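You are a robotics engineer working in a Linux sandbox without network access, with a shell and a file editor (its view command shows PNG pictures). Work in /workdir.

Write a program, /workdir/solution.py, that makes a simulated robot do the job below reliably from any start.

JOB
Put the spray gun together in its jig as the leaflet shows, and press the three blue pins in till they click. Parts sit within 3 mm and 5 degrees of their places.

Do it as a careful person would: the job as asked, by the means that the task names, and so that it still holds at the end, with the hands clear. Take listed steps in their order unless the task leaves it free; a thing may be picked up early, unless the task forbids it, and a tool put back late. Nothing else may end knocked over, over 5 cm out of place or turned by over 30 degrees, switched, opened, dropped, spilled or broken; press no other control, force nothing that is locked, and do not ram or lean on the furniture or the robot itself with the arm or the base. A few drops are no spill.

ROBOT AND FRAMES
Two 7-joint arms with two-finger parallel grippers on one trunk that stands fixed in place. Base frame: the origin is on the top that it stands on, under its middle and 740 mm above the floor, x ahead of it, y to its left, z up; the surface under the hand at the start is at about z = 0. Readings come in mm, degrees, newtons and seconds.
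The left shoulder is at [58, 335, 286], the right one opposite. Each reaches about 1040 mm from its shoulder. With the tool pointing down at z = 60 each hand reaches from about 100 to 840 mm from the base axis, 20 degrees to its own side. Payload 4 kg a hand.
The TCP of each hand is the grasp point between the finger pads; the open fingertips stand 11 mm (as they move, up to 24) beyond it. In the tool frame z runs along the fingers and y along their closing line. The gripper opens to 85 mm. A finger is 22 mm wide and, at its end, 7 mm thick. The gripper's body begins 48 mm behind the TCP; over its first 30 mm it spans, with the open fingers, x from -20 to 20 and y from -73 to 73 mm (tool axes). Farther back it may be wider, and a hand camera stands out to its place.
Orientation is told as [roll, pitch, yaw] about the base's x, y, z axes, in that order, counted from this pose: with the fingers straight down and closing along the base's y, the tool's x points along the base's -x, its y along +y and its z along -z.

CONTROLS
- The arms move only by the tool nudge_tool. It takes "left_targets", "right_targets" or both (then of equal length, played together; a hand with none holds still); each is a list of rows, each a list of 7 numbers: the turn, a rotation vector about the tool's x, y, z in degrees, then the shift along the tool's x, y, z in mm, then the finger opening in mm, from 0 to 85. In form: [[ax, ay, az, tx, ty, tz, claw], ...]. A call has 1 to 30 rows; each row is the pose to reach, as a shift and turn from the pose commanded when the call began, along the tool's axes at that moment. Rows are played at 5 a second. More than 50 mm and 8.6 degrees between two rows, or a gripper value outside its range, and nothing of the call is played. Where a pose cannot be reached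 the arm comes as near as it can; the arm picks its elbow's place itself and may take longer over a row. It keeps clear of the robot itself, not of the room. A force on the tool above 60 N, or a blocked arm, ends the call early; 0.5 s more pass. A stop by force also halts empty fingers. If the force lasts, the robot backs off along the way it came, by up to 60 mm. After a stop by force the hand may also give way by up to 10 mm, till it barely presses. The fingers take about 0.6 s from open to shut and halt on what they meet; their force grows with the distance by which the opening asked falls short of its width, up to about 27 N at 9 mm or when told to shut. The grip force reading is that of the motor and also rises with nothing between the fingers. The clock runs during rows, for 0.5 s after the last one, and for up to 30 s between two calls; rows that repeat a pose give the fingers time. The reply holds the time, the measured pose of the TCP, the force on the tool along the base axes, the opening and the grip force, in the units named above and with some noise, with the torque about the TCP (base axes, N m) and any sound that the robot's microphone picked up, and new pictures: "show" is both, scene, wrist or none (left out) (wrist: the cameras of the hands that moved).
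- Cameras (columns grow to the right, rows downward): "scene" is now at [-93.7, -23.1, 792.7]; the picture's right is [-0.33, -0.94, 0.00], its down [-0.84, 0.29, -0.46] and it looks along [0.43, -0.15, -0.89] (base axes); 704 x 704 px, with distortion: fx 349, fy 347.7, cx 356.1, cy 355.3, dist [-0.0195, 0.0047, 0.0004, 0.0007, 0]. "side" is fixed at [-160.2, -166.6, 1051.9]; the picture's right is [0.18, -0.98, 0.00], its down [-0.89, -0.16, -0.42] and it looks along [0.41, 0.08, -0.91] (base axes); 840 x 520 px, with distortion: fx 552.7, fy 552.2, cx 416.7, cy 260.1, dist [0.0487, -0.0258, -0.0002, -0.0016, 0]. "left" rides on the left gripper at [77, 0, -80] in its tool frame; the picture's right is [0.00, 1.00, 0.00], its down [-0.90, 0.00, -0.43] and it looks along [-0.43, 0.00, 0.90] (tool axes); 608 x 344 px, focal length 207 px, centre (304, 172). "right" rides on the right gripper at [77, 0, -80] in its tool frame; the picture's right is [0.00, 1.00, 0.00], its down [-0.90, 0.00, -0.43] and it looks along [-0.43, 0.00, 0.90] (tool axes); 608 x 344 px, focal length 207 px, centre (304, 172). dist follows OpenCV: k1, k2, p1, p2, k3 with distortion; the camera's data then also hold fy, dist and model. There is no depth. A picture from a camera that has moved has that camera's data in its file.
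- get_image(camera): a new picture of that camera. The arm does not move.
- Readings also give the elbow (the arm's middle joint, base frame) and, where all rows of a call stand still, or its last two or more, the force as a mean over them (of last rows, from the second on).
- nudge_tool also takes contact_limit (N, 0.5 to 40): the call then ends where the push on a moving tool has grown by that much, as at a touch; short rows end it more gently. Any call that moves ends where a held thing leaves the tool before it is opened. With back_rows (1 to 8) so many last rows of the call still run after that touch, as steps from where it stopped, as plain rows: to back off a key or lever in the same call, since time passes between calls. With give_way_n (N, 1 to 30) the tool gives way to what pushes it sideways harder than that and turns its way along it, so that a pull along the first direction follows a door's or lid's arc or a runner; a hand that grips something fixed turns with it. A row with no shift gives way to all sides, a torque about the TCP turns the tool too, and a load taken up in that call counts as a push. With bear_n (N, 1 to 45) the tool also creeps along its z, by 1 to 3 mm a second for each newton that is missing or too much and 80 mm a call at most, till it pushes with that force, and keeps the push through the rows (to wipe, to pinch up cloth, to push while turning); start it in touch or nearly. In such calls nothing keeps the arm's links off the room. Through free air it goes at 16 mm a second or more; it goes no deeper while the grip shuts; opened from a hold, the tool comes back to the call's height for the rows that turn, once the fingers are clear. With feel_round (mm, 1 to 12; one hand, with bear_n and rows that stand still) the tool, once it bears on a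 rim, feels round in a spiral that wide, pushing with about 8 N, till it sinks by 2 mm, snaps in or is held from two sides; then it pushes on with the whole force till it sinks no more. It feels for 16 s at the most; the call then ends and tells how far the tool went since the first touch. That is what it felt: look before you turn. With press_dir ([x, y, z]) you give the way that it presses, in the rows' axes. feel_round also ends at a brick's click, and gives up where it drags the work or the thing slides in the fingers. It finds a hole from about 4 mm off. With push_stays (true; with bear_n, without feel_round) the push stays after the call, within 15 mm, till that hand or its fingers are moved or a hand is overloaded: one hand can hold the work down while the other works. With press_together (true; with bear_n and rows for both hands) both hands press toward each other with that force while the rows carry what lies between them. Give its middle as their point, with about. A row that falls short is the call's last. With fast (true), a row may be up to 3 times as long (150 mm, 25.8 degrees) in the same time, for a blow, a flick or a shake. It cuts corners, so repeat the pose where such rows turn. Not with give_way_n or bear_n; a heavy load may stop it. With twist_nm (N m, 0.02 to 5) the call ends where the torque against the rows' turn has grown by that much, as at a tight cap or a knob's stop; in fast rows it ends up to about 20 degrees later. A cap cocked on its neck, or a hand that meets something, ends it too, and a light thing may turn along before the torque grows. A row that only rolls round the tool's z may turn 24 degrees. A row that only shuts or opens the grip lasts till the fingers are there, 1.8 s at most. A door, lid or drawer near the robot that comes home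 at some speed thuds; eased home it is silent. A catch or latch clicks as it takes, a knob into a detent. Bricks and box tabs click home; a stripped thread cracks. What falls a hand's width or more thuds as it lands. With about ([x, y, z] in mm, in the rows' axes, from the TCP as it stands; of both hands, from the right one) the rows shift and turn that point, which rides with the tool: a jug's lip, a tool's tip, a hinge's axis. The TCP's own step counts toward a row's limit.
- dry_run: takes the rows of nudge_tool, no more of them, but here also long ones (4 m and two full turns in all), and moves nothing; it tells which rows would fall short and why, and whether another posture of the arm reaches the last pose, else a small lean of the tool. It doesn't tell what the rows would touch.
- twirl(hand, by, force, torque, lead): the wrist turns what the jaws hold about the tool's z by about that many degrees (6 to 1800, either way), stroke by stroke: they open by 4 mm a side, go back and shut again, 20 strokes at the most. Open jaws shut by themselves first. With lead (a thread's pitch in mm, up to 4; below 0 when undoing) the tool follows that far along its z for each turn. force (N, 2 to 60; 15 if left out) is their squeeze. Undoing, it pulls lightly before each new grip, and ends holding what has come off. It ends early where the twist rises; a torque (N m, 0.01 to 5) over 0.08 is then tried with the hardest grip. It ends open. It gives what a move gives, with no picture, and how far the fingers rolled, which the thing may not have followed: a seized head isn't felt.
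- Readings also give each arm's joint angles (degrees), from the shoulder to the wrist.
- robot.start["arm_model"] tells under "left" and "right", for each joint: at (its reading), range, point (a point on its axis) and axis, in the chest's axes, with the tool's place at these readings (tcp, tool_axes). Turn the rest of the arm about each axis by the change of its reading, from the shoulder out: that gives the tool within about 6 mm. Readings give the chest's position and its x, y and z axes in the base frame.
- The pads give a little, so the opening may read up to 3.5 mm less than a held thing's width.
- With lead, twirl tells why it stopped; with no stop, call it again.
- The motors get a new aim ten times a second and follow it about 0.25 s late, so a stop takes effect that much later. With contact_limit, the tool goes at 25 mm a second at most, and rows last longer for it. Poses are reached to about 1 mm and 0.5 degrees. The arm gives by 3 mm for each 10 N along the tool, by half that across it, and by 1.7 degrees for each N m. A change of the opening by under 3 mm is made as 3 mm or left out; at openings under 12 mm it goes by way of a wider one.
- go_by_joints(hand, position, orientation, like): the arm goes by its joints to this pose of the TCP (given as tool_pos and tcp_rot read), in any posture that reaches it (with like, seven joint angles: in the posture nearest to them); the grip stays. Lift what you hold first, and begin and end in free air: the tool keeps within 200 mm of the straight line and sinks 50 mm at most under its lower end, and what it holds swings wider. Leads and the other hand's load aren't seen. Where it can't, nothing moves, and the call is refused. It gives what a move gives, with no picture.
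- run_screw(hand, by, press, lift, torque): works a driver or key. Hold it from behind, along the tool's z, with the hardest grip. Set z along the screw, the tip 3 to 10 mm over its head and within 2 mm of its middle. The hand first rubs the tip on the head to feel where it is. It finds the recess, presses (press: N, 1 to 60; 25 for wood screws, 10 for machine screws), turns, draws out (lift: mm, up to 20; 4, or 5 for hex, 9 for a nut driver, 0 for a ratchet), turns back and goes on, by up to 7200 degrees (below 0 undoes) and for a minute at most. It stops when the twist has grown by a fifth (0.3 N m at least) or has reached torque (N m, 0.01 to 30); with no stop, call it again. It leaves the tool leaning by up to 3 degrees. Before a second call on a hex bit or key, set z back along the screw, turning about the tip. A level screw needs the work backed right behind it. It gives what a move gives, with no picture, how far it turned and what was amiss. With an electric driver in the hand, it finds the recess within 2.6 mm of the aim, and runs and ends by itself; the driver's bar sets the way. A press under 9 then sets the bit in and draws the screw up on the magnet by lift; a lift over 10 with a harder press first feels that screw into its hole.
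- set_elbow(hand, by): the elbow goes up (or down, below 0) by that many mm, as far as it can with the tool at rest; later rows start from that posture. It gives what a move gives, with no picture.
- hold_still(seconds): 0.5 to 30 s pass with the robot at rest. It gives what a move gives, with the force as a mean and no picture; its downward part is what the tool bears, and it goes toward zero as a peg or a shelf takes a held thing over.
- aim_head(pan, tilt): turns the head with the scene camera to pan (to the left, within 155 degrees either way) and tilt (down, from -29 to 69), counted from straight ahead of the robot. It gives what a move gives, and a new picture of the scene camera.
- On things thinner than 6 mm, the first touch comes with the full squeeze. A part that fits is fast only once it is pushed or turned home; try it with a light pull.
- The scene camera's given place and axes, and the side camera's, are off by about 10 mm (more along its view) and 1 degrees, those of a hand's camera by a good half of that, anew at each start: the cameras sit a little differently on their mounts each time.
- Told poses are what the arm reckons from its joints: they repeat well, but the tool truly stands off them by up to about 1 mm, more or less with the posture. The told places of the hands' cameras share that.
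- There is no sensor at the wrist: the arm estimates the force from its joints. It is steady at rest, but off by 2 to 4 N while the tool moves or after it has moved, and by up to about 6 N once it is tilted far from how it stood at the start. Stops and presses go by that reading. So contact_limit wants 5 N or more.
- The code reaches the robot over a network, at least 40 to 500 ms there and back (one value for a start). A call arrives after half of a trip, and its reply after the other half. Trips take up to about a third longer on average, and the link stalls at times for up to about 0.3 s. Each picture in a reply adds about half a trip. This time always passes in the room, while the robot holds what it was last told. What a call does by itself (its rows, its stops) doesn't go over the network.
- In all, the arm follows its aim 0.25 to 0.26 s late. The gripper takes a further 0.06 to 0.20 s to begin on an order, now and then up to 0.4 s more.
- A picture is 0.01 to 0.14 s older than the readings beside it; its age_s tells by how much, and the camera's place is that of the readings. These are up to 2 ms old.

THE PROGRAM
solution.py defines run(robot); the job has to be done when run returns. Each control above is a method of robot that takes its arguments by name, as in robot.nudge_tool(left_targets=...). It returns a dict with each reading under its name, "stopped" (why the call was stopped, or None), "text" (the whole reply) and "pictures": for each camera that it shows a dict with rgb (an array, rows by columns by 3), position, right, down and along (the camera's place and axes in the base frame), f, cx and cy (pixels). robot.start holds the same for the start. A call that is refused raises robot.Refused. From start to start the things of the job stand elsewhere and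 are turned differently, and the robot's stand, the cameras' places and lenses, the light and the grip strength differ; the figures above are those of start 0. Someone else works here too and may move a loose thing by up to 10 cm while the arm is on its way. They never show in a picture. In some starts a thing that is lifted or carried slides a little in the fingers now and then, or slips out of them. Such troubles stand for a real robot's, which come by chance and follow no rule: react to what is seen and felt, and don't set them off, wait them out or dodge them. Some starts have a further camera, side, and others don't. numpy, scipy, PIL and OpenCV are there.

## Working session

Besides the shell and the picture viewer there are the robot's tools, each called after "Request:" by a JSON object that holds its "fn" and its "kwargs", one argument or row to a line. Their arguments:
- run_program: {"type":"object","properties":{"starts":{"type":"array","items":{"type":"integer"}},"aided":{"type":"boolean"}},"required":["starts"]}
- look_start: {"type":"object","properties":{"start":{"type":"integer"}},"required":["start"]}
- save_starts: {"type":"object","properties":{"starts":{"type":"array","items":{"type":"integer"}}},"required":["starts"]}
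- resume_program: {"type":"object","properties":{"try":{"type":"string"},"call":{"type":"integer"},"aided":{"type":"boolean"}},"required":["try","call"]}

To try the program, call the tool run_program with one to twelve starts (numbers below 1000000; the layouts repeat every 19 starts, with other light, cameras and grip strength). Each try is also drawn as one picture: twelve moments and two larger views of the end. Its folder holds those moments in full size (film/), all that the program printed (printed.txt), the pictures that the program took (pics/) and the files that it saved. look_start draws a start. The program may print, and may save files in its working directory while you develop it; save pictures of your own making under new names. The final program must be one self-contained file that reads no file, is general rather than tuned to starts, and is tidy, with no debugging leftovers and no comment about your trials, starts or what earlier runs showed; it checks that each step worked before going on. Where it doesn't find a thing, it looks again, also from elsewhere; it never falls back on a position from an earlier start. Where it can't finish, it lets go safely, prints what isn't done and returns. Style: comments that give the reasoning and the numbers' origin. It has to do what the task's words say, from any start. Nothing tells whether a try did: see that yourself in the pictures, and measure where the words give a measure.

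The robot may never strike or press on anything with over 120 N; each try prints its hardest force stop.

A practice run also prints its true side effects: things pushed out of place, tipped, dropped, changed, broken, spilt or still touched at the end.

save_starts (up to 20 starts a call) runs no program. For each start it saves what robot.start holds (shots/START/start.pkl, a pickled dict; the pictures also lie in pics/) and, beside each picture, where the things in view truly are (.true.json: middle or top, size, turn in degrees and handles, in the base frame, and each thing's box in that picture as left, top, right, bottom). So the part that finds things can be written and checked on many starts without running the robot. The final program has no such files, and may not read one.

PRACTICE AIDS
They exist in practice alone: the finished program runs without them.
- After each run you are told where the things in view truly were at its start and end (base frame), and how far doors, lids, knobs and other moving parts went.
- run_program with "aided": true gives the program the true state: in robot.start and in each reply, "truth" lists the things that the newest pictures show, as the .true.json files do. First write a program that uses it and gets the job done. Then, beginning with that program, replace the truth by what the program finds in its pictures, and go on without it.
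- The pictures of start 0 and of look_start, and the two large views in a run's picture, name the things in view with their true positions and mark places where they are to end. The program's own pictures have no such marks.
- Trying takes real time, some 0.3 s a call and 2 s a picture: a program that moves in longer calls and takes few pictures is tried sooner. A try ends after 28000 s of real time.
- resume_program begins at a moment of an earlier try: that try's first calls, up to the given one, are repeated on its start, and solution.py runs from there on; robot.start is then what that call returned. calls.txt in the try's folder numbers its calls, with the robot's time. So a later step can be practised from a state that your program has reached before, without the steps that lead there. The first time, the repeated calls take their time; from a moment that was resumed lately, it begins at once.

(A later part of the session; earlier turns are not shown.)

```bash
cd /workdir; cat src/a_head.py src/b_vision.py src/c_parts.py
```

```text
import collections
import contextlib
import dataclasses
import functools
import itertools

import cv2
import numpy as np
from scipy import ndimage, optimize
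from scipy.spatial.distance import cdist
from scipy.spatial.transform import Rotation

# ----------------------------------------------------------------------------
# Frames.  A pose is a 4 x 4 matrix; lengths are mm and angles degrees.
# ----------------------------------------------------------------------------

UP = np.array([0.0, 0.0, 1.0])
DOWN = np.diag([-1.0, 1.0, -1.0, 1.0])  # the tool at roll, pitch, yaw = 0


def frame(shift=(0, 0, 0), turn=(0, 0, 0)):
    """The pose with this shift and this rotation vector."""
    pose = np.eye(4)
    pose[:3, :3] = cv2.Rodrigues(np.radians(np.array(turn, float)))[0]
    pose[:3, 3] = shift
    return pose


def flat(x, y, yaw=0.0, z=0.0):
    """A level pose."""
    return frame((x, y, z), (0, 0, yaw))


def inverse(pose):
    back = np.eye(4)
    back[:3, :3] = pose[:3, :3].T
    back[:3, 3] = -pose[:3, :3].T @ pose[:3, 3]
    return back


def carry(pose, points):
    """Points of the pose's frame, in the outer frame."""
    return np.asarray(points, float) @ pose[:3, :3].T + pose[:3, 3]


def shifted(pose, by):
    """The pose moved along the outer frame's axes."""
    return frame(by) @ pose


def about(point, shift, turn):
    """The motion that turns about the point and then shifts."""
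    return frame(np.add(point, shift), turn) @ frame(np.negative(point))


def turn_of(pose):
    return Rotation.from_matrix(pose[:3, :3]).as_rotvec(degrees=True)


def yaw_of(pose):
    return float(np.degrees(np.arctan2(pose[1, 0], pose[0, 0])))


def apart(a, b):
    """The distance and the angle between two poses."""
    step = inverse(a) @ b
    return float(np.linalg.norm(step[:3, 3])), float(np.linalg.norm(turn_of(step)))


def unit(v):
    return v / np.maximum(np.linalg.norm(v, axis=-1, keepdims=True), 1e-9)


# ----------------------------------------------------------------------------
# Pictures, and the fit of a known shape to the edges in them.
# ----------------------------------------------------------------------------

BENCH_RGB = np.array([100.0, 120.0, 100.0])


class Camera:
    """A pinhole with OpenCV's distortion; size is the picture's (columns, rows)."""

    def __init__(self, pose, f, centre, size, dist=None):
        self.pose, self.f, self.centre, self.size, self.dist = pose, f, centre, size, dist

    @property
    def eye(self):
        return self.pose[:3, 3]

    def depth(self, points):
        return (points - self.eye) @ self.pose[:3, 2]

    def project(self, points):
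        local = (points - self.eye) @ self.pose[:3, :3]
        p = local[..., :2] / np.maximum(local[..., 2:], 1.0)
        if self.dist is not None:
            k1, k2, p1, p2, k3 = self.dist
            p = np.clip(p, -1.6, 1.6)  # outside the picture the polynomial folds back
            x, y = p[..., 0], p[..., 1]
            r2 = x * x + y * y
            k = 1 + r2 * (k1 + r2 * (k2 + r2 * k3))
            p = np.stack([x * k + 2 * p1 * x * y + p2 * (r2 + 2 * x * x),
                          y * k + 2 * p2 * x * y + p1 * (r2 + 2 * y * y)], -1)
        return np.clip(p * self.f + self.centre, -2e4, 2e4)

    def on_plane(self, pixels, z):
        """Where these pixels' rays meet the level z; far away for rays that miss it."""
        p = (np.asarray(pixels, float) - self.centre) / self.f
        if self.dist is not None:
            p = cv2.undistortPoints(p.reshape(-1, 1, 2), np.eye(3),
                                    np.array(self.dist)).reshape(p.shape)
        rays = p @ self.pose[:3, :2].T + self.pose[:3, 2]
        return self.eye + rays * (z - self.eye[2]) / np.minimum(rays[..., 2:], -1e-3)

    def inside(self, pixels, margin=3):
        return ((pixels > margin) & (pixels < self.size - 1 - margin)).all(-1)

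    def mask(self, shape, pose, margin=0):
        """The pixels that the shape covers, and those within margin pixels of them."""
        covered = np.zeros(self.size[::-1], np.uint8)
        for piece in shape.pieces:
            corners = carry(pose, piece)
            if self.depth(corners).max() > 0:
                corners = np.int32(np.round(self.project(corners) * 16))
                cv2.fillConvexPoly(covered, cv2.convexHull(corners), 1, shift=4)
        for rings in shape.faces:
            rings = [np.int32(np.round(self.project(carry(pose, r)) * 16)) for r in rings]
            cv2.fillPoly(covered, rings, 1, shift=4)
        return cv2.dilate(covered, np.ones((2 * margin + 1,) * 2)) if margin else covered


def told_pose(picture):
    axes = np.array([picture["right"], picture["down"], picture["along"]], float).T
    return frame(picture["position"], Rotation.from_matrix(axes).as_rotvec(degrees=True))


class View(Camera):
    """A picture, with the pose of its camera; gains takes out the colour cast."""

    def __init__(self, picture, pose, gains=1.0):
        self.rgb = np.float32(picture["rgb"][..., :3] * gains)
        # The told centre counts from the picture's corner, OpenCV's from a pixel's middle.
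        super().__init__(pose, np.array([picture["f"], picture.get("fy") or picture["f"]]),
                         np.array([picture["cx"], picture["cy"]]) - 0.5,
                         np.array(self.rgb.shape[1::-1]), picture.get("dist"))
        self.hidden = np.zeros(self.rgb.shape[:2], np.uint8)  # where the robot is in the way

    def colours(self):
        """The classes of pixels.  Logs of ratios don't change in a shadow; 0 is the bench."""
        rgb = cv2.GaussianBlur(self.rgb, (0, 0), 0.6)
        log = np.log(rgb + 6) - np.log(BENCH_RGB + 6)
        red, blue, light = log[..., 0] - log[..., 1], log[..., 2] - log[..., 1], rgb.mean(2)
        green = red + 0.3 * blue < 0.07  # daylight trades a little red for blue
        brass = (red < 0.5) & (blue < -0.35)
        # A spring's turns are thin, bright and grey, and 7 px apart at the most.
        turns = (morph(log[..., 2], cv2.MORPH_TOPHAT, 7) > 0.22) & (abs(red - blue) < 0.4) & (light > 60)
        return {name: np.float32(pixels) for name, pixels in {
            "bench": green & (abs(blue - red) < 0.28) & (red > -0.15) & (light > 20),
            "red": (red > 0.55) & (blue > -0.2),
            "blue": blue - red > 0.35,
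            "yellow": brass,
            "metal": np.maximum(brass, 0.7 * ~green),  # brass, with steel as a weaker sign
            "wood": (red > 0.24) & (red < 0.5) & (blue > -0.38) & (blue < -0.05),
            "dark": ~green & (light < 95) & (abs(red - blue) < 0.22),
            "white": ~green & (light > 110) & (abs(red - blue) < 0.25),
            "coil": morph(morph(turns, cv2.MORPH_CLOSE, 9), cv2.MORPH_OPEN, 5),
        }.items()}

    def seen(self, points):
        """The pixels of these points, and which of them are in open view."""
        pixels = self.project(points)
        free = sample(self.hidden, pixels, cv2.INTER_NEAREST) == 0
        return pixels, free & self.inside(pixels) & (self.depth(points) > 0)


def colour_gains(picture):
    """The factors that turn this camera's green of the bench into BENCH_RGB."""
    view = View(picture, told_pose(picture))
    ahead = box(np.arange(100, 600, 8), np.arange(-300, 300, 8), (0,))
    pixels, seen = view.seen(ahead)
    rgb = sample(cv2.blur(view.rgb, (5, 5)), pixels[seen]) + 3
    green = np.log(rgb[:, 1]) - np.log(rgb[:, ::2]).mean(1)
    return BENCH_RGB / (np.median(rgb[green >= min(0.12, np.quantile(green, 0.8))], 0) - 3)


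def morph(image, operation, size):
    return cv2.morphologyEx(np.float32(image), operation,
                            cv2.getStructuringElement(cv2.MORPH_ELLIPSE, (size, size)))


def sample(image, pixels, how=cv2.INTER_LINEAR):
    """The image at an array of pixel places."""
    if not pixels.size:
        return np.zeros(pixels.shape[:-1] + image.shape[2:], image.dtype)
    grid = np.float32(pixels).reshape(len(pixels), -1, 2)
    values = cv2.remap(image, grid, None, how, borderMode=cv2.BORDER_REPLICATE)
    return values.reshape(pixels.shape[:-1] + image.shape[2:])


def outline(view, shape, pose, spacing=2.5):
    """Points of the shape on its silhouette, with the outward normals in the picture."""
    points, normals = [], []
    for piece in shape.pieces:
        pixels = view.project(carry(pose, piece))
        hull = cv2.convexHull(np.float32(pixels), returnPoints=False).ravel()
        after = np.roll(hull, -1)
        sides = pixels[after] - pixels[hull]
        lengths = np.linalg.norm(sides, axis=1)
        ends = np.cumsum(lengths)
        along = np.arange(spacing / 2, min(ends[-1], 3000), spacing)
        k = np.searchsorted(ends, along)
        share = (1 - (ends[k] - along) / lengths[k])[:, None]
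        points.append(piece[hull[k]] * (1 - share) + piece[after[k]] * share)
        normals.append(unit(sides[k])[:, ::-1] * [1, -1])
    points, normals = np.vstack(points), np.vstack(normals)
    pixels = view.project(carry(pose, points))
    # What counts is an edge with the shape on one side only, for 3 px each way.
    own = view.mask(shape, pose)
    keep = view.inside(pixels)
    for step, wanted in ((1.6, 0), (3.0, 0), (-1.2, 1)):
        keep &= sample(own, pixels + step * normals, cv2.INTER_NEAREST) == wanted
    return points[keep], normals[keep]


def find_edges(image, tint, pixels, normals, reach):
    """The strongest step along each normal, to a tenth of a pixel, and its height.

    The step is a fall of rgb @ tint going outward, or with no tint any change of colour.
    """
    steps = np.arange(-reach - 1.5, reach + 1.6, 0.5)
    line = pixels[:, None] + steps[:, None] * normals[:, None]
    beside = (normals[:, ::-1] * [1, -1])[:, None]
    rgb = sum(sample(image, line + k * beside, cv2.INTER_CUBIC) for k in (-1, 0, 1)) / 3
    fall = (rgb[:, :-4] + rgb[:, 1:-3] - rgb[:, 3:-1] - rgb[:, 4:]) / 2
    fall = np.linalg.norm(fall, axis=2) if tint is None else fall @ tint
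    best = np.argmax(fall[:, 1:-1], axis=1) + 1
    a, b, c = (fall[np.arange(len(best)), best + k] for k in (-1, 0, 1))
    vertex = np.clip(0.5 * (a - c) / np.minimum(a - 2 * b + c, -1e-6), -1, 1)
    offset = steps[2:-2][best] + 0.5 * vertex
    return pixels + offset[:, None] * normals, np.where((b >= a) & (b >= c), b, 0)


def fit(targets, sigma, reaches=(6, 4, 2.5, 2, 2)):
    """Least-squares fit of shapes to the edges of their pictures.

    A target is (view, shape, place, hidden): place(x) is the shape's pose for the
    unknowns x, which start at zero and stray by about sigma; hidden masks pixels
    that must not be used.  Returns x and, for each target, the number of silhouette
    points in sight and the share of them that lie within a pixel of an edge.
    """
    sigma = np.array(sigma, float)
    x = np.zeros(len(sigma))
    for reach in reaches:
        matches = []
        for view, shape, place, hidden in targets:
            pose = place(x)
            points, normals = outline(view, shape, pose)
            pixels = view.project(carry(pose, points))
            free = sample(hidden, pixels, cv2.INTER_NEAREST) == 0
            points, normals, pixels = points[free], normals[free], pixels[free]
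            edges, height = find_edges(view.rgb, shape.tint, pixels, normals, reach)
            good = height > shape.least_step
            matches.append((points[good], normals[good], edges[good], len(points)))

        def misses(x):
            return [((view.project(carry(place(x), points)) - edges) * normals).sum(1)
                    for (view, _, place, _), (points, normals, edges, _) in zip(targets, matches)]

        now = np.concatenate(misses(x))
        slope = np.stack([(np.concatenate(misses(x + 0.01 * e)) - now) / 0.01
                          for e in np.eye(len(x))], 1)
        step = np.zeros(len(x))
        for scale in reach * np.array([1, 0.5, 0.3, 0.2, 0.2]):
            # Neighbouring points share their errors, so each counts as 0.6 px unsure.
            weight = 1 / (1 + ((now + slope @ step) / scale) ** 2) ** 2 / 0.6 ** 2
            normal = slope.T @ (slope * weight[:, None]) + np.diag(sigma ** -2)
            step = -np.linalg.solve(normal, slope.T @ (weight * now) + x / sigma ** 2)
        x = x + step
    counts = [match[3] for match in matches]
    shares = [float((np.abs(m) < 1).sum() / max(n, 1)) for m, n in zip(misses(x), counts)]
    return x, counts, shares


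def search(view, shape, rest, backdrop="bench", wanted=lambda spot: True):
    """Where the shape may lie as in the pose rest, by its colour: (score, pose), best first.

    Round each blob of the colour, the picture is redrawn as if the camera looked straight
    down, so that the shape's image only shifts as it moves, and matched in every heading.
    The score is the share of the image that has the colour, times the share of a narrow
    ring round it that is backdrop (None: any other colour).  What is out of sight counts
    as 0.35.
    """
    corners = carry(rest, shape.corners)
    middle = (corners.min(0) + corners.max(0)) / 2
    extent = np.linalg.norm((corners - middle)[:, :2], axis=1).max()
    colour = view.colours[shape.colour] * (1 - view.hidden)
    backdrop = view.colours[backdrop] if backdrop else 1 - view.colours[shape.colour]
    _, _, stats, centres = cv2.connectedComponentsWithStats(np.uint8(colour))
    finds = []
    for area, spot in zip(stats[1:, 4], view.on_plane(centres[1:], middle[2])):
        height, far = view.eye[2] - spot[2], np.linalg.norm(spot - view.eye)
        area *= (view.depth(spot) / view.f[0]) ** 2 * view.depth(spot) / height
        if not 0.07 < area / shape.area < 6 or far > min(3 * height, 1400) or not wanted(spot):
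            continue
        cell = (extent + 10 * far / height) / 30
        plan = Camera(frame(view.eye, (180, 0, 0)), height / cell,
                      65 - (spot - view.eye)[:2] * [1, -1] / cell, np.array([131, 131]))
        pixels, seen = view.seen(plan.on_plane(np.dstack(np.mgrid[:131, :131][::-1]), spot[2]))
        own, behind = (np.float32(np.where(seen, sample(image, pixels), 0.35))
                       for image in (colour, backdrop))
        if (behind[35:96, 35:96] > 0.5).mean() < 0.08:
            continue

        def match(yaw):
            pose = flat(*spot[:2], yaw) @ frame(-middle * [1, 1, 0]) @ rest
            image = np.float32(plan.mask(shape, pose)[30:101, 30:101])
            inner, outer = (cv2.dilate(image, np.ones((k, k))) for k in (3, 7))
            ring = outer - inner
            score = (cv2.matchTemplate(own, image / image.sum(), cv2.TM_CCORR)
                     * cv2.matchTemplate(behind, ring / ring.sum(), cv2.TM_CCORR))
            _, top, _, (column, row) = cv2.minMaxLoc(score)
            return top, yaw, shifted(pose, ((column - 30) * cell, (30 - row) * cell, 0))

        rough = max(map(match, range(0, 360, 9)))[1]
        finds.append(max(map(match, rough + np.arange(-4.5, 5, 1.5)))[::2])
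    return sorted(finds, key=lambda find: -find[0])


# ----------------------------------------------------------------------------
# The kit.  Sizes are measured from hand-camera pictures of the parts.  Each part's
# frame is parallel to the gun's when it is in place: the muzzle points along -x,
# the grip hangs along -y, z = 0 is the bench and the origin the jig's middle.
# ----------------------------------------------------------------------------


class Shape:
    """A union of convex pieces, each given by its corners, and of flat faces.

    colour names its class of pixels; rgb @ tint falls by least_step or more at its edge.
    """

    def __init__(self, pieces, colour=None, tint=None, least_step=8, faces=()):
        self.pieces, self.faces = pieces, faces
        self.colour, self.least_step = colour, least_step
        self.tint = None if tint is None else np.float32(tint)
        self.corners = np.vstack(pieces)
        self.middle = (self.corners.min(0) + self.corners.max(0)) / 2
        self.size = np.ptp(self.corners, axis=0).max()

    def top(self, pose):
        return carry(pose, self.corners)[:, 2].max()

    def area(self):
        """Seen from above, in square mm."""
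        above = Camera(frame((0, 0, 1e4), (180, 0, 0)), 1e4, 250, np.array([500, 500]))
        return float(above.mask(self, np.eye(4)).sum())


def lift(xy, z):
    return np.c_[xy, np.full(len(xy), z)]


def circle(x, y, radius):
    angles = np.arange(20) * np.pi / 10
    return np.c_[x + radius * np.cos(angles), y + radius * np.sin(angles)]


def bar(a, b, radius, z0, z1):
    """An upright bar with round ends at a and b."""
    rim = np.vstack([circle(*a, radius), circle(*b, radius)])
    return np.vstack([lift(rim, z0), lift(rim, z1)])


def box(xs, ys, zs):
    return np.array([(x, y, z) for x in xs for y in ys for z in zs], float)


def rod(x, y, heading, profile):
    """A level turned piece from (x, y, 0) on; profile holds (distance, radius)."""
    rings = [np.c_[np.full(20, along), circle(0, 0, radius)] for along, radius in profile]
    return carry(flat(x, y, heading), np.vstack(rings))


def slab(polygons, profile, *look):
    """A plate with windows; profile holds (inset of the edge, z)."""
    def inset(corners, by):
        normals = unit(np.roll(corners, -1, 0) - corners)[:, ::-1] * [-1, 1]
        mitre = normals + np.roll(normals, 1, 0)
        return corners + by * mitre / (mitre * normals).sum(1)[:, None]

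    faces = [[lift(inset(p, by), z) for p in polygons] for by, z in profile]
    walls = [np.array([face[j][i] for face in faces for i in (k - 1, k)])
             for j, p in enumerate(polygons) for k in range(len(p))]
    return Shape(walls, *look, faces=faces)


OUTLINE = np.array([(-92.9, 89.0), (-92.5, 47.5), (-62.6, 45.1), (-51.9, 32.2), (-34.2, -67.1),
                    (-15.6, -91.5), (51.9, -91.5), (95.1, -82.3), (71.4, 30.4), (75.0, 75.1),
                    (59.0, 91.2)])
WINDOW = np.array([(-39.2, 28.3), (26.8, 28.3), (46.5, -67.6), (-22.2, -67.6)])
POCKET = np.array([(-33.2, 48.7), (-8.3, 48.7), (-8.3, 61.5), (-33.2, 61.5)])  # 14.5 high
CATCH_POST, TRIGGER_POST = (35.2, -79.0), (1.2, 42.4)
PIN_HOLES = [(-72.9, 58.1), (63.2, 63.3), (79.1, -67.0)]
FLOOR, RIM, TOP = 10.0, 20.0, 34.0  # the shell's floor and rim; the tops of posts and cover

PLATE = Shape([box((-106.7, 106.7), (-102.7, 102.7), (0, 6))], "white", (1, 0, 0), 20)
SHELL = slab([OUTLINE, WINDOW], [(1, 6), (0, 7), (0, RIM)], "dark", (-1, -1, -1), 60)
GUN = slab([OUTLINE, WINDOW], [(1, 6), (0, 7), (0, 33), (1, TOP)], "dark", (-1, -1, -1), 60)
# The shell as the fingers meet it: its floor; the pocket; its walls, bosses, ribs and trigger
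# guard; and its posts.
RELIEF = [slab([OUTLINE, WINDOW], [(0, FLOOR)]),
          Shape([bar((-34, y), (-10, y), 1, 0, 17) for y in (48, 62)]),
          Shape(slab([OUTLINE, WINDOW], [(2.5, 0), (0, RIM)]).pieces
                + [bar(hole, hole, 5, 0, RIM) for hole in PIN_HOLES]
                + [bar((x, a), (x, b), 1, 0, RIM) for x, a, b in ((-34, 48, 62), (21, 60, 68), (53, 55, 80))]
                + [bar((-45, 26), (-28, -66), 5, 0, RIM)]),
          Shape([bar(post, post, 2.5, 0, TOP) for post in (CATCH_POST, TRIGGER_POST)])]
COVER = slab([OUTLINE, WINDOW], [(0, 0), (0, 13), (1, 14)], "dark", (0.8, -2, 0.8), 10)
LABEL = Shape([box((-50.4, 20.4), (64.0, 80.6), (14,))], "white", (1, 1, 1), 60)
CATCH = Shape([bar((0, 0), (0, 0), 7.1, 0, 19), bar((0, 0), (-4.6, 26), 4.5, 0.5, 18.5),
               bar((0, 0), (-17, 0), 4, 0.5, 18.5)], "yellow", (1, 0, -1), 20)
BLADE = [(0, 14), (0, 0), (-4, -37.5), (-2.2, -81.4), (2.7, -119.2)]
TRIGGER = Shape([bar((0, 0), (0, 0), 8.5, 0, 19)]
                + [bar(a, b, 6, 0, 19) for a, b in zip(BLADE, BLADE[1:])], "red", (1, -1, 0), 20)
# The valve's origin is the middle of its brass block, a pin's the top of its head.
TUBES = [(-137.9, 8.5, 180.0), (25.8, -164.35, -80.2)]
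NOZZLES = [rod(*end, profile) for end in TUBES for profile in
           ([(0, 8.4), (1, 9.35), (7.4, 9.35), (8.4, 8.4)], [(8.4, 7.1), (18.4, 7.1), (19.4, 6.1)])]
PIPES = Shape([rod(*end, [(-length, 6), (0, 6)]) for end, length in zip(TUBES, (125, 152))])
VALVE = Shape([box((-13.5, 13.5), (-14.7, 14.7), (-9.4, 9.4))] + NOZZLES + PIPES.pieces, "metal")
# Steel and the sides of the block mirror what is round them; these edges are the clean ones.
BRASS = Shape([box((-13.5, 13.5), (-14.7, 14.7), (9.4,))] + NOZZLES, "yellow", (1, 0, -1), 20)
PIN = Shape([rod(0, 0, 0, [(0, 4.35), (1.4, 5.75), (9, 5.75)]),
             rod(0, 0, 0, [(5, 2.4), (25, 2.4), (26.8, 1.2)])], "blue", (-1, 0, 1), 15)
STUB = Shape([PIN.pieces[0], rod(0, 0, 0, [(5, 2.4), (18, 2.4)])], "blue")  # what shows over a hole
BLOCK = Shape([box((-54.75, 54.75), (-37.75, 37.75), (0, 20))], "wood", (1, -0.75, 0), 12)
SPRING = Shape([rod(0, 0, 0, [(-11.5, 4.8), (11.5, 4.8)])], "coil")  # as it shows; it is 25 x 11
```

```bash
cd /workdir; cat src/d_body.py src/e_room.py src/f_arm.py
```

```text
# ----------------------------------------------------------------------------
# The robot's body: the gripper's shape, and the arm's kinematics.
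# ----------------------------------------------------------------------------

LENS = frame((77, 0, -80), (0, -25.5, 0)) @ flat(0, 0, 90)  # the hand camera, as it is told
# Balls (x, y, z, radius) round the stand's foot, its bracket and its pole, which leans back.
STAND = np.array([(0, 0, 20, 45), (35, 0, 75, 34)]
                 + [(-0.25 * z, 0, 70 + z, 26) for z in range(0, 560, 25)], float)
# The robot keeps its links about 25 mm off the pole, and finds no way round behind it.
KEEP_OFF = np.vstack([STAND + np.outer(6 + STAND[:, 2] / 25, (0, 0, 0, 1)),
                      [(-200, 0, z, 100) for z in range(60, 480, 95)]])


def tip_beyond(opening):
    """How far the fingertips stand beyond the TCP: from 11 mm open to 24 mm shut."""
    return 24 - 13 * (max(opening, 0) / 85) ** 2.3


def fingers(opening):
    """The pads (22 x 7 x 37.5 mm) and the links behind them, in the tool frame."""
    half, tip = max(opening, 0) / 2, tip_beyond(opening)
    pieces = []
    for side in (1, -1):
        pieces.append(box((-11, 11), side * (half + np.array([0, 7])), (tip - 37.5, tip)))
        pieces.append(box((-10, 10), side * (half + np.array([3, 12])), (tip - 37.5, tip - 9)))
        pieces.append(np.vstack([
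            box((-14, 14), side * (half + np.array([0, 15])), (tip - 37.5,)),
            box((-20, 20), side * np.array([0, min(half + 52, 73)]), (-78,)),
            box((-20, 20), side * np.array([half / 2, min(half + 45, 73)]), (-48,))]))
    return Shape(pieces)


@functools.lru_cache
def hand_points(opening):
    """Points on the skin of the fingers, the gripper's body and the camera, in the tool frame."""
    def cage(xs, ys, zs, step):
        axes = [np.linspace(a, b, int(abs(b - a) / step) + 2) for a, b in (xs, ys, zs)]
        return box(*axes)

    half, tip = opening / 2, tip_beyond(opening)
    points = [cage((45, 95), (-50, 50), (-110, -70), 22), cage((-32, 32), (-32, 32), (-85, -85), 22)]
    for side in (1, -1):
        points.append(cage((-11, 11), side * (half + np.array([0, 7])), (tip, tip), 4))
        points.append(cage((-11, 11), side * (half + np.array([0, 7])), (tip - 30, tip - 10), 12))
        points.append(cage((-14, 14), [side * (half + 15)] * 2, [tip - 37.5] * 2, 15))
        points.append(cage((-20, 20), (0, side * min(half + 48, 73)), (-78, -48), 31))
    return np.unique(np.vstack(points), axis=0)


# The open hand, with the way that its fingertips take as they close.
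SWEEP = np.vstack([hand_points(85)] + [hand_points(k)[hand_points(k)[:, 2] > 15][::2] for k in (60, 35)])


def balls_shape(balls):
    """Rows of (x, y, z, radius) as a Shape."""
    rays = box(*[(-1, 0, 1)] * 3)
    return Shape([ball[:3] + ball[3] * unit(rays) for ball in balls])


class Chain:
    """An arm as a ball joint, an elbow and a ball joint; good to about 10 mm.

    Its seven joints turn about z, y, z, y, z, y, z; the signs are those of arm_model's axes.
    """

    SIGNS = {"left": [-1, 1, 1, 1, 1, 1, 1], "right": [1, 1, -1, 1, -1, 1, -1]}
    SWIVELS = np.radians(np.arange(-80, 81, 10))  # of the elbow, from its highest place

    def __init__(self, start, side):
        model = start["arm_model"][side]
        points = np.array(model["point"] + [model["tcp"]]) + start["chest position"]
        self.shoulder = np.array([*points[0, :2], points[1, 2]])
        self.links = np.linalg.norm(np.diff(points[1::2], axis=0), axis=1)
        self.low, self.high = np.array(model["range"]).T
        self.signs = np.array(self.SIGNS[side])
        self.column = np.array([(*self.shoulder[:2], z, 52) for z in range(20, 300, 45)])

    def forward(self, joints):
        """For rows of joint angles: the tool's poses, and balls round the moving links."""
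        angles = np.atleast_2d(joints) * self.signs
        upper = Rotation.from_euler("ZYZ", angles[:, :3], degrees=True)
        lower = upper * Rotation.from_euler("Y", angles[:, 3:4], degrees=True)
        hand = lower * Rotation.from_euler("ZYZ", angles[:, 4:] + [0, 0, 180], degrees=True)
        at, balls = np.tile(self.shoulder, (len(angles), 1)), []
        # Balls stand so far along each link; the last 110 mm are the gripper's.
        for link, length, spots, radius in zip(
                (upper, lower, hand), self.links,
                (np.arange(0, 1, 0.125), np.arange(0, 1, 0.15), np.arange(0, 0.65, 0.16)),
                (52, 48, 42)):
            step = link.apply(UP) * length
            balls += [np.c_[at + share * step, np.full(len(at), radius)] for share in spots]
            at = at + step
        poses = np.tile(np.eye(4), (len(at), 1, 1))
        poses[:, :3, :3], poses[:, :3, 3] = hand.as_matrix(), at
        return poses, np.stack(balls, 1)

    def postures(self, pose):
        """The joint angles that give this pose, for each swivel; none if it is too far."""
        upper, lower, hand = self.links
        span = pose[:3, 3] - hand * pose[:3, 2] - self.shoulder
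        length = np.linalg.norm(span)
        bend = (length ** 2 - upper ** 2 - lower ** 2) / (2 * upper * lower)
        if abs(bend) >= 1:
            return np.zeros((0, 7))
        along = span / length
        above = unit(UP - along * along[2])
        foot = (upper ** 2 - lower ** 2 + length ** 2) / (2 * length)
        elbows = foot * along + np.sqrt(upper ** 2 - foot ** 2) * (
            np.outer(np.cos(self.SWIVELS), above)
            + np.outer(np.sin(self.SWIVELS), np.cross(along, above)))
        hinge = unit(np.cross(elbows, span))
        first, second = (np.stack([np.cross(hinge, z), hinge, z], 2)
                         for z in (unit(elbows), unit(span - elbows)))

        def euler(m):
            return [np.arctan2(m[:, 1, 2], m[:, 0, 2]), np.arccos(np.clip(m[:, 2, 2], -1, 1)),
                    np.arctan2(m[:, 2, 1], -m[:, 2, 0])]

        wrist = second.transpose(0, 2, 1) @ (pose[:3, :3] * [-1, -1, 1])
        angles = [*euler(first), np.full(len(elbows), np.arccos(bend)), *euler(wrist)]
        return np.degrees(angles).T * self.signs

    def body(self, joints):
        """Balls round the whole arm, with its gripper and camera."""
        (pose,), (balls,) = self.forward(joints)
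        hand = np.array([(0, 35, -60, 45), (0, -35, -60, 45), (0, 35, -10, 35), (0, -35, -10, 35),
                         (65, 25, -95, 40), (65, -25, -95, 40)], float)
        return np.vstack([self.column, balls, np.c_[carry(pose, hand[:, :3]), hand[:, 3]]])


# ----------------------------------------------------------------------------
# What is in the way: a map of the bench, and heights over it.
# ----------------------------------------------------------------------------

LOOSE = 22.0  # no loose part is higher; one may have been put anywhere
CASTING = 60.0  # the height of the pump's manifold, which belongs to another job
PUMP = 110.0  # that of the pump with its studs
CELL = 2.0
CORNER = np.array([-220.0, -860.0])  # the map spans both arms' reach
GRID = box(np.arange(CORNER[0], 1100, CELL), np.arange(CORNER[1], 860, CELL), (0,))
GRID = GRID.reshape(660, 860, 3)
# A camera so far up that its pixels are the map's cells.
PLAN = Camera(frame((0, 0, 1e5), 180 * unit([1, 1, 0])), 1e5 / CELL, -CORNER[::-1] / CELL,
              np.array(GRID.shape[1::-1]))


def cells(points, size=CELL):
    """The map's rows and columns under these points."""
    index = np.round((np.asarray(points)[..., :2] - CORNER) / size).astype(int)
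    last = np.array(GRID.shape[:2]) * CELL // size - 1
    return tuple(np.moveaxis(np.clip(index, 0, last.astype(int)), -1, 0))


def distance_to(chosen):
    return CELL * cv2.distanceTransform(np.uint8(~chosen), cv2.DIST_L2, 5)


class Bench:
    """Which cells have been seen, which were green when last seen, and which ever were.

    A picture also shows as taken the cells that lie behind a thing.  So only cells that
    were never green can hold something tall; on the others a loose part may lie.
    """

    def __init__(self):
        self.seen, self.bare, self.low = np.zeros((3, *GRID.shape[:2]), bool)

    def take_in(self, view, radius=np.inf, without=None):
        """Enter a picture, within radius of its camera; without masks a thing to leave out."""
        green = view.colours["bench"]
        if without is not None:
            green = np.maximum(green, without)
        near = np.linalg.norm(GRID[..., :2] - view.eye[:2], axis=2) < radius
        window = np.ix_(near.any(1), near.any(0))
        pixels, seen = view.seen(GRID[window])
        bare = cv2.medianBlur(np.uint8(sample(green, pixels) > 0.5), 3) > 0
        # The robot's mask is rough: what isn't green just beside it may be the robot too.
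        seen &= near[window] & (bare | (sample(cv2.dilate(view.hidden, np.ones((41, 41))), pixels) == 0))
        self.bare[window] = np.where(seen, bare, self.bare[window])
        self.low[window] |= seen & bare
        self.seen[window] |= seen

    def heights(self, jig, slabs):
        """The greatest likely height of each cell; slabs holds (shape, pose) of known things.

        A thing is taken to be as high as a loose part at its edge, and to rise from there
        by 2.1 in 1, as a leaflet on its stand does, to a little above the leaflet's 265 mm.
        What is over 100 mm wide rises from its front edge alone: a leaflet's sides are
        sheer.  What is narrower, but wider than a loose part's 34 mm, is a casting with
        sheer sides and lugs.  Cells never seen take after the nearest seen one, or hold
        the pump, unless the robot's stand hides them.  A wall may stand where the bench
        ends, or else just behind the leaflets' stands.
        """
        known = np.any([PLAN.mask(shape, pose, 12) for shape, pose in slabs], 0)
        low = known | (morph(self.low, cv2.MORPH_OPEN, 7) > 0)  # a print has green specks
        inward = distance_to(low)
        tall = distance_to(morph(self.seen & ~self.low & ~low, cv2.MORPH_OPEN, 5) > 0) < inward
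        wide = cv2.morphologyEx(np.uint8(tall), cv2.MORPH_OPEN, np.ones((51, 51)))
        run, depth = wide.copy(), np.zeros_like(inward)
        for step in range(4, 128, 4):
            shift = np.c_[np.eye(2), step / CELL * jig[1::-1, 1]]
            run &= cv2.warpAffine(wide, shift, wide.shape[::-1], flags=cv2.INTER_NEAREST)
            depth += 4 * run
        taken = self.seen & ~self.bare
        heights = np.where(tall, np.minimum(LOOSE + 2.1 * np.maximum(inward, depth), 280), LOOSE * taken)
        heights = np.where(self.bare, tall * cv2.dilate(heights * ~self.bare, np.ones((9, 9))), heights)
        bulky = (morph(taken & ~known, cv2.MORPH_OPEN, 17) > 0) & (distance_to(wide > 0) > 60)
        heights = np.maximum(heights, CASTING * (distance_to(taken & (distance_to(bulky) < 40)) < 6))
        unseen = (distance_to(self.seen | known) > 12) & (np.linalg.norm(GRID, axis=2) > 130)
        heights = np.maximum(heights, PUMP * unseen)
        for shape, pose in slabs:
            heights[PLAN.mask(shape, pose) > 0] = shape.top(pose)
        across, behind = np.moveaxis((GRID[..., :2] - jig[:2, 3]) @ jig[:2, :2], -1, 0)
        heights[behind > min(np.quantile(behind[low & (abs(across) < 700)], 0.995), 360)] = 2000
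        return cv2.dilate(np.float32(heights), np.ones((3, 3)))  # a cell to spare


class Room:
    """Heights over the bench, and balls round the parts of the robot that stand still."""

    def __init__(self, heights, balls):
        self.balls, self.close = balls, heights
        self.wide = cv2.dilate(heights, np.ones((11, 11)))
        self.wide[self.wide > 0] += 8
        # The lowest place for the middle of a link 55 mm in radius, on a 10 mm grid.
        square = 55.0 ** 2 - ((10 * np.mgrid[-5:6, -5:6]) ** 2).sum(0)
        self.under_links = ndimage.grey_dilation(
            self.close[::5, ::5], footprint=square > 0, structure=np.sqrt(np.abs(square)))

    def off_robot(self, points):
        gaps = cdist(points[..., :3].reshape(-1, 3), self.balls[:, :3]) - self.balls[:, 3]
        return gaps.min(1).reshape(points.shape[:-1])

    def rub(self, points):
        """About the number of points inside things, plus a little for those near them.

        A loose part may be brushed aside; points that meet anything higher count fivefold.
        """
        where, z, off = cells(points), points[..., 2], self.off_robot(points)
        inside, near = ((np.clip(np.maximum(heights[where] - z, margin - off), 0, 6)
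                         * np.where(z > 30, 5, 1)).sum(-1) / 6
                        for heights, margin in ((self.close, 4), (self.wide, 16)))
        return inside + 0.01 * near

    def headroom(self, balls):
        """The least clearance in each row of balls."""
        return np.minimum(balls[..., 2] - self.under_links[cells(balls, 10)],
                          self.off_robot(balls) - balls[..., 3] - 8).min(-1)


# ----------------------------------------------------------------------------
# Moving an arm.
# ----------------------------------------------------------------------------

JUMP = 60  # degrees; no joint turns that far between two neighbouring poses of a smooth path


class Mishap(Exception):
    """A step didn't go as meant; it can be tried again."""


class Refusal(Mishap):
    """A move can't be made, or not to its end, though nothing was touched."""


def tool_pose(place, yaw, lean=0.0):
    """The tool pointing down, its camera toward yaw; lean tips the fingers toward that side."""
    return flat(*place[:2], yaw + 180, place[2]) @ frame(turn=(0, lean, 0)) @ DOWN


def heading_and_lean(pose):
    """The tool's turn, split into a turn about the upright and a tilt before it."""
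    x, y, z, w = Rotation.from_matrix((pose @ DOWN)[:3, :3]).as_quat()
    heading = np.degrees(2 * np.arctan2(z, w))
    return heading, turn_of(flat(0, 0, -heading) @ pose @ DOWN)


class Arm:
    """One arm with its hand and camera."""

    def __init__(self, station, side):
        self.station, self.side = station, side
        self.chain = Chain(station.reply, side)
        self.aim, self.opening = self.pose, 85.0  # as last commanded
        self.mount = None  # the camera's true place in its told one, once it is measured
        self.load = None  # (shape, pose in the tool frame) of what the hand holds

    def reading(self, name):
        return np.array(self.station.reply[f"{self.side}_{name}"], float)

    @property
    def pose(self):
        turn = Rotation.from_euler("xyz", self.reading("tcp_rot"), degrees=True)
        return frame(self.reading("tool_pos"), turn.as_rotvec(degrees=True)) @ DOWN

    @property
    def joints(self):
        return self.reading("joint angles")

    @property
    def gap(self):
        return float(self.reading("finger_gap"))

    def skin(self):
        """Points round the hand and its load, in the tool frame."""
        points = hand_points(5 * round(self.gap / 5))
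        if self.load:
            shape, held = self.load
            points = np.vstack([points, carry(held, shape.corners[::3])])
        return points

    def strain(self, joints, room):
        """A cost for each posture: near a joint's end, a singular point or an obstacle."""
        if not len(joints):
            return np.zeros(0)
        slack = np.minimum(joints - self.chain.low, self.chain.high - joints)
        slack[:, 3] = np.minimum(slack[:, 3] + 3, joints[:, 3] - 18)  # a straight elbow is weak
        balls = self.chain.forward(joints)[1]
        headroom = room.headroom(balls[:, 3:])  # the first three balls are the shoulder's own
        sunk = (self.chain.shoulder[2] + self.chain.links[0] - balls[:, 8, 2]) / 200
        cost = ((np.maximum(22 - slack, 0) / 9) ** 2).sum(1) + sunk ** 2
        cost += (np.maximum(18 - np.abs(joints[:, [1, 5]]), 0) / 12).sum(1) ** 2
        cost += np.maximum(25 - headroom, 0) / 12
        return np.where((slack.min(1) > 5) & (headroom > 0), cost, np.inf)

    def cost(self, pose, room, points, above=0):
        """How bad the best way is to stand in this pose; points are the hand's skin.

        What is lower than the level above doesn't count as an obstacle.
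        """
        rub = room.rub(np.maximum(carry(pose, points), (-np.inf, -np.inf, above)))
        if rub > 20:
            return np.inf
        return 2 * rub + self.strain(self.chain.postures(pose), room).min(initial=np.inf)

    def paths(self, goal, room):
        """Rows of poses from here to the goal, the low and straight ones first.

        The others bend round the shoulder, or away from what stands behind the jig.  The
        tool turns the short way, or as the joints would take it, or the long way; or it
        does all of its turning at one end.
        """
        start, shoulder = self.pose, complex(*self.chain.shoulder[:2])
        (heading, lean), (last_heading, last_lean) = map(heading_and_lean, (start, goal))
        a, b = (complex(*pose[:2, 3]) - shoulder for pose in (start, goal))
        back = complex(*self.station.jig[:2, 1])
        ways = [lambda t: a + (b - a) * t, lambda t: a * (b / a) ** t,
                lambda t: a + (b - a) * t - 90 * np.sqrt(4 * t * (1 - t)) * back]

        def shares(angle):
            return np.linspace(0, 1, int(max(abs(b - a) / 45, angle / 18, 2)) + 2)

        def turning(turn):
            return np.array([flat(0, 0, heading + t * turn) @ frame(turn=lean + t * (last_lean - lean)) @ DOWN
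                             for t in shares(max(abs(turn), np.linalg.norm(last_lean - lean)))])

        short = (last_heading - heading + 180) % 360 - 180
        turns = [turning(short), turning(short - np.copysign(360, short))]
        rows = list(itertools.product(turns, ways))
        for row in turns:
            first, last = np.repeat(row[[0, -1], None], len(row), 1)
            rows += [(np.vstack([row, last]), lambda t: ways[0](np.maximum(2 * t - 1, 0))),
                     (np.vstack([first, row]), lambda t: ways[0](np.minimum(2 * t, 1)))]
        ends = self.chain.postures(goal)
        if len(ends):
            change = ends - self.joints
            change = change[np.argmin(self.strain(ends, room) + abs(change).max(1) / 100)]
            swung = self.chain.forward(self.joints + np.outer(shares(abs(change).max()), change))[0]
            rows[3:3] = [(swung, ways[0]), (swung, None)]
        for rise, (row, way) in itertools.product((0, 50, 130, 240), rows):
            row, t = row.copy(), np.linspace(0, 1, len(row))
            if way:
                row[:, 0, 3], row[:, 1, 3] = (shoulder + way(t)).real, (shoulder + way(t)).imag
            row[:, 2, 3] = start[2, 3] + t * (goal[2, 3] - start[2, 3]) + rise
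            steps = np.linspace(0, rise, 1 + round(rise / 48))
            yield np.array([shifted(start, z * UP) for z in steps] + list(row[1:-1])
                           + [shifted(goal, z * UP) for z in steps[::-1]])

    def thread(self, poses, room):
        """The cheapest unbroken row of postures through the poses (Viterbi), and its cost."""
        layers, choices, total = [self.joints[None]], [], np.zeros(1)
        for k, pose in enumerate(poses[1:], 2):
            postures = self.chain.postures(pose)
            if not len(postures):
                return None, np.inf
            jump = np.abs(postures[:, None] - layers[-1]).max(2)
            step = total + (jump / 40) ** 2 + 60 * (jump > JUMP)
            weight = 2.0 if k == len(poses) else 0.15  # the hand works at the end
            total = step.min(1) + weight * self.strain(postures, room)
            layers.append(postures)
            choices.append(step.argmin(1))
        picks = [total.argmin()]
        for choice in choices[::-1]:
            picks.insert(0, choice[picks[0]])
        return [layer[k] for layer, k in zip(layers, picks)], total.min()

    def swing(self, start, first, last, room, rubs):
        """Whether the straight way between two postures is as free as one with these rubs.

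        start is the tool's pose in the first of them.
        """
        shares = np.linspace(0, 1, 4 + int(np.abs(last - first).max() / 5))[:, None]
        poses, balls = self.chain.forward(first + shares * (last - first))
        poses[:, :3, 3] += (1 - shares) * (start[:3, 3] - poses[0, :3, 3])
        places = poses[:, :3, 3]
        ends = places[[0, -1], 2]
        # go_by_joints would make a detour of its own for a wide or a deep swing, and a
        # load is kept low so that it can't fall far.
        stray = np.linalg.norm(places - places[0] - shares * (places[-1] - places[0]), axis=1)
        if (stray.max() > 130 or places[:, 2].min() < ends.min() - 25
                or (self.load and places[:, 2].max() > ends.max() + 25)
                or room.headroom(balls[1:, 3:]).min() < -15):
            return False
        skin = self.skin()
        own = np.array([room.rub(carry(pose, skin)) for pose in poses])
        return own.max() < rubs.max() + 0.1 and own.mean() < rubs.mean() + 0.03

    def hop(self, pose, posture):
        """One move by the joints; tells whether the robot took the order."""
        turn = Rotation.from_matrix((pose @ DOWN)[:3, :3])
        try:
            self.station.call("go_by_joints", hand=self.side, position=pose[:3, 3].tolist(),
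                              orientation=turn.as_euler("xyz", degrees=True).tolist(),
                              like=posture.tolist())
        except Refusal:
            return False
        self.arrive(pose)
        try:
            self.check(pose, 8)
        finally:
            if self.station.reply["stopped"]:  # it may have met what the map lacks: rise off that
                self.nudge((shifted(self.aim, 50 * UP), self.opening, 12))
        return True

    def route(self, goal, room):
        """The best of the paths: its poses, its postures, and how much the hand rubs in each."""
        skin, routes = self.skin(), []
        for order, poses in enumerate(self.paths(goal, room)):
            rubs = np.array([room.rub(carry(pose, skin)) for pose in poses])
            extra = rubs.max() - max(rubs[0], rubs[-1]) + rubs[1:-1].mean()
            postures, cost = self.thread(poses, room) if extra < 3 + rubs[0] else (None, np.inf)
            if cost == np.inf:
                continue
            # Where a joint has to unwind, the hand swings off the path.  Unless that swing
            # is known to be free, it is the last choice, and only high over the bench.
            for k, (a, b) in enumerate(itertools.pairwise(postures)):
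                if np.abs(b - a).max() > JUMP and not self.swing(poses[k], a, b, room, rubs[k:k + 2]):
                    cost += 100 if poses[k:k + 2, 2, 3].min() > 230 else np.inf
            routes.append((cost + 40 * extra + 0.4 * order, poses, postures, rubs))
            if cost < 25 and extra < 0.05:
                break
        cost, *best = min(routes, key=lambda route: route[0], default=[np.inf])
        if cost == np.inf:
            raise Refusal("the arm finds no free way")
        return best

    def follow(self, room, poses, postures, rubs):
        """Go along a route, in as few joint moves as keep clear of the room."""
        here = 0
        while here < len(poses) - 1:
            for k in range(len(poses) - 1, here, -1):
                free = k == here + 1 or self.swing(self.pose, self.joints, postures[k], room,
                                                   rubs[here:k + 1])
                if free and self.hop(poses[k], postures[k]):
                    break
            else:
                self.glide(poses[k])
            here = k

    def travel(self, goal):
        """Go through free air to the goal; failing that, by way of an upright pose over it."""
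        room = self.station.room(self, passing=True)
        try:
            self.follow(room, *self.route(goal, room))
        except Refusal:
            with contextlib.suppress(Refusal):
                upright = flat(*goal[:2, 3], heading_and_lean(goal)[0], goal[2, 3] + 80) @ DOWN
                self.follow(room, *self.route(upright, room))
            self.follow(room, *self.route(goal, room))

    def check(self, goal, within):
        if self.station.reply["stopped"]:
            raise Mishap(self.station.reply["stopped"].split(";")[0])
        if apart(self.pose, goal)[0] > within:
            raise Refusal("a move fell short")

    def nudge(self, *legs, **options):
        """Go along straight legs, each (goal, opening, mm a row); tells what stopped the move."""
        rows, last = [], self.aim
        for goal, opening, stride in legs:
            step = inverse(last) @ goal
            distance, angle = apart(last, goal)
            for share in np.linspace(0, 1, int(max(distance / stride, angle / 6)) + 2)[1:]:
                row = inverse(self.aim) @ last @ frame(share * step[:3, 3], share * turn_of(step))
                rows.append([*turn_of(row).tolist(), *row[:3, 3].tolist(), float(np.clip(opening, 0, 85))])
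            last, self.opening = goal, opening
        reply = self.station.call("nudge_tool", **{self.side + "_targets": rows + rows[-1:]}, **options)
        self.arrive(last)
        return reply["stopped"]

    def arrive(self, goal):
        """Rows count from the commanded pose: the goal, unless the arm ended elsewhere."""
        missed = self.station.reply["stopped"] or apart(self.pose, goal)[0] > 3
        self.aim = self.pose if missed else goal

    def glide(self, goal, opening=None, stride=25):
        """A short straight move that should meet nothing."""
        self.nudge((goal, self.opening if opening is None else opening, stride))
        self.check(goal, 4)

    def set_fingers(self, opening):
        self.nudge((self.aim, opening, 1))
```

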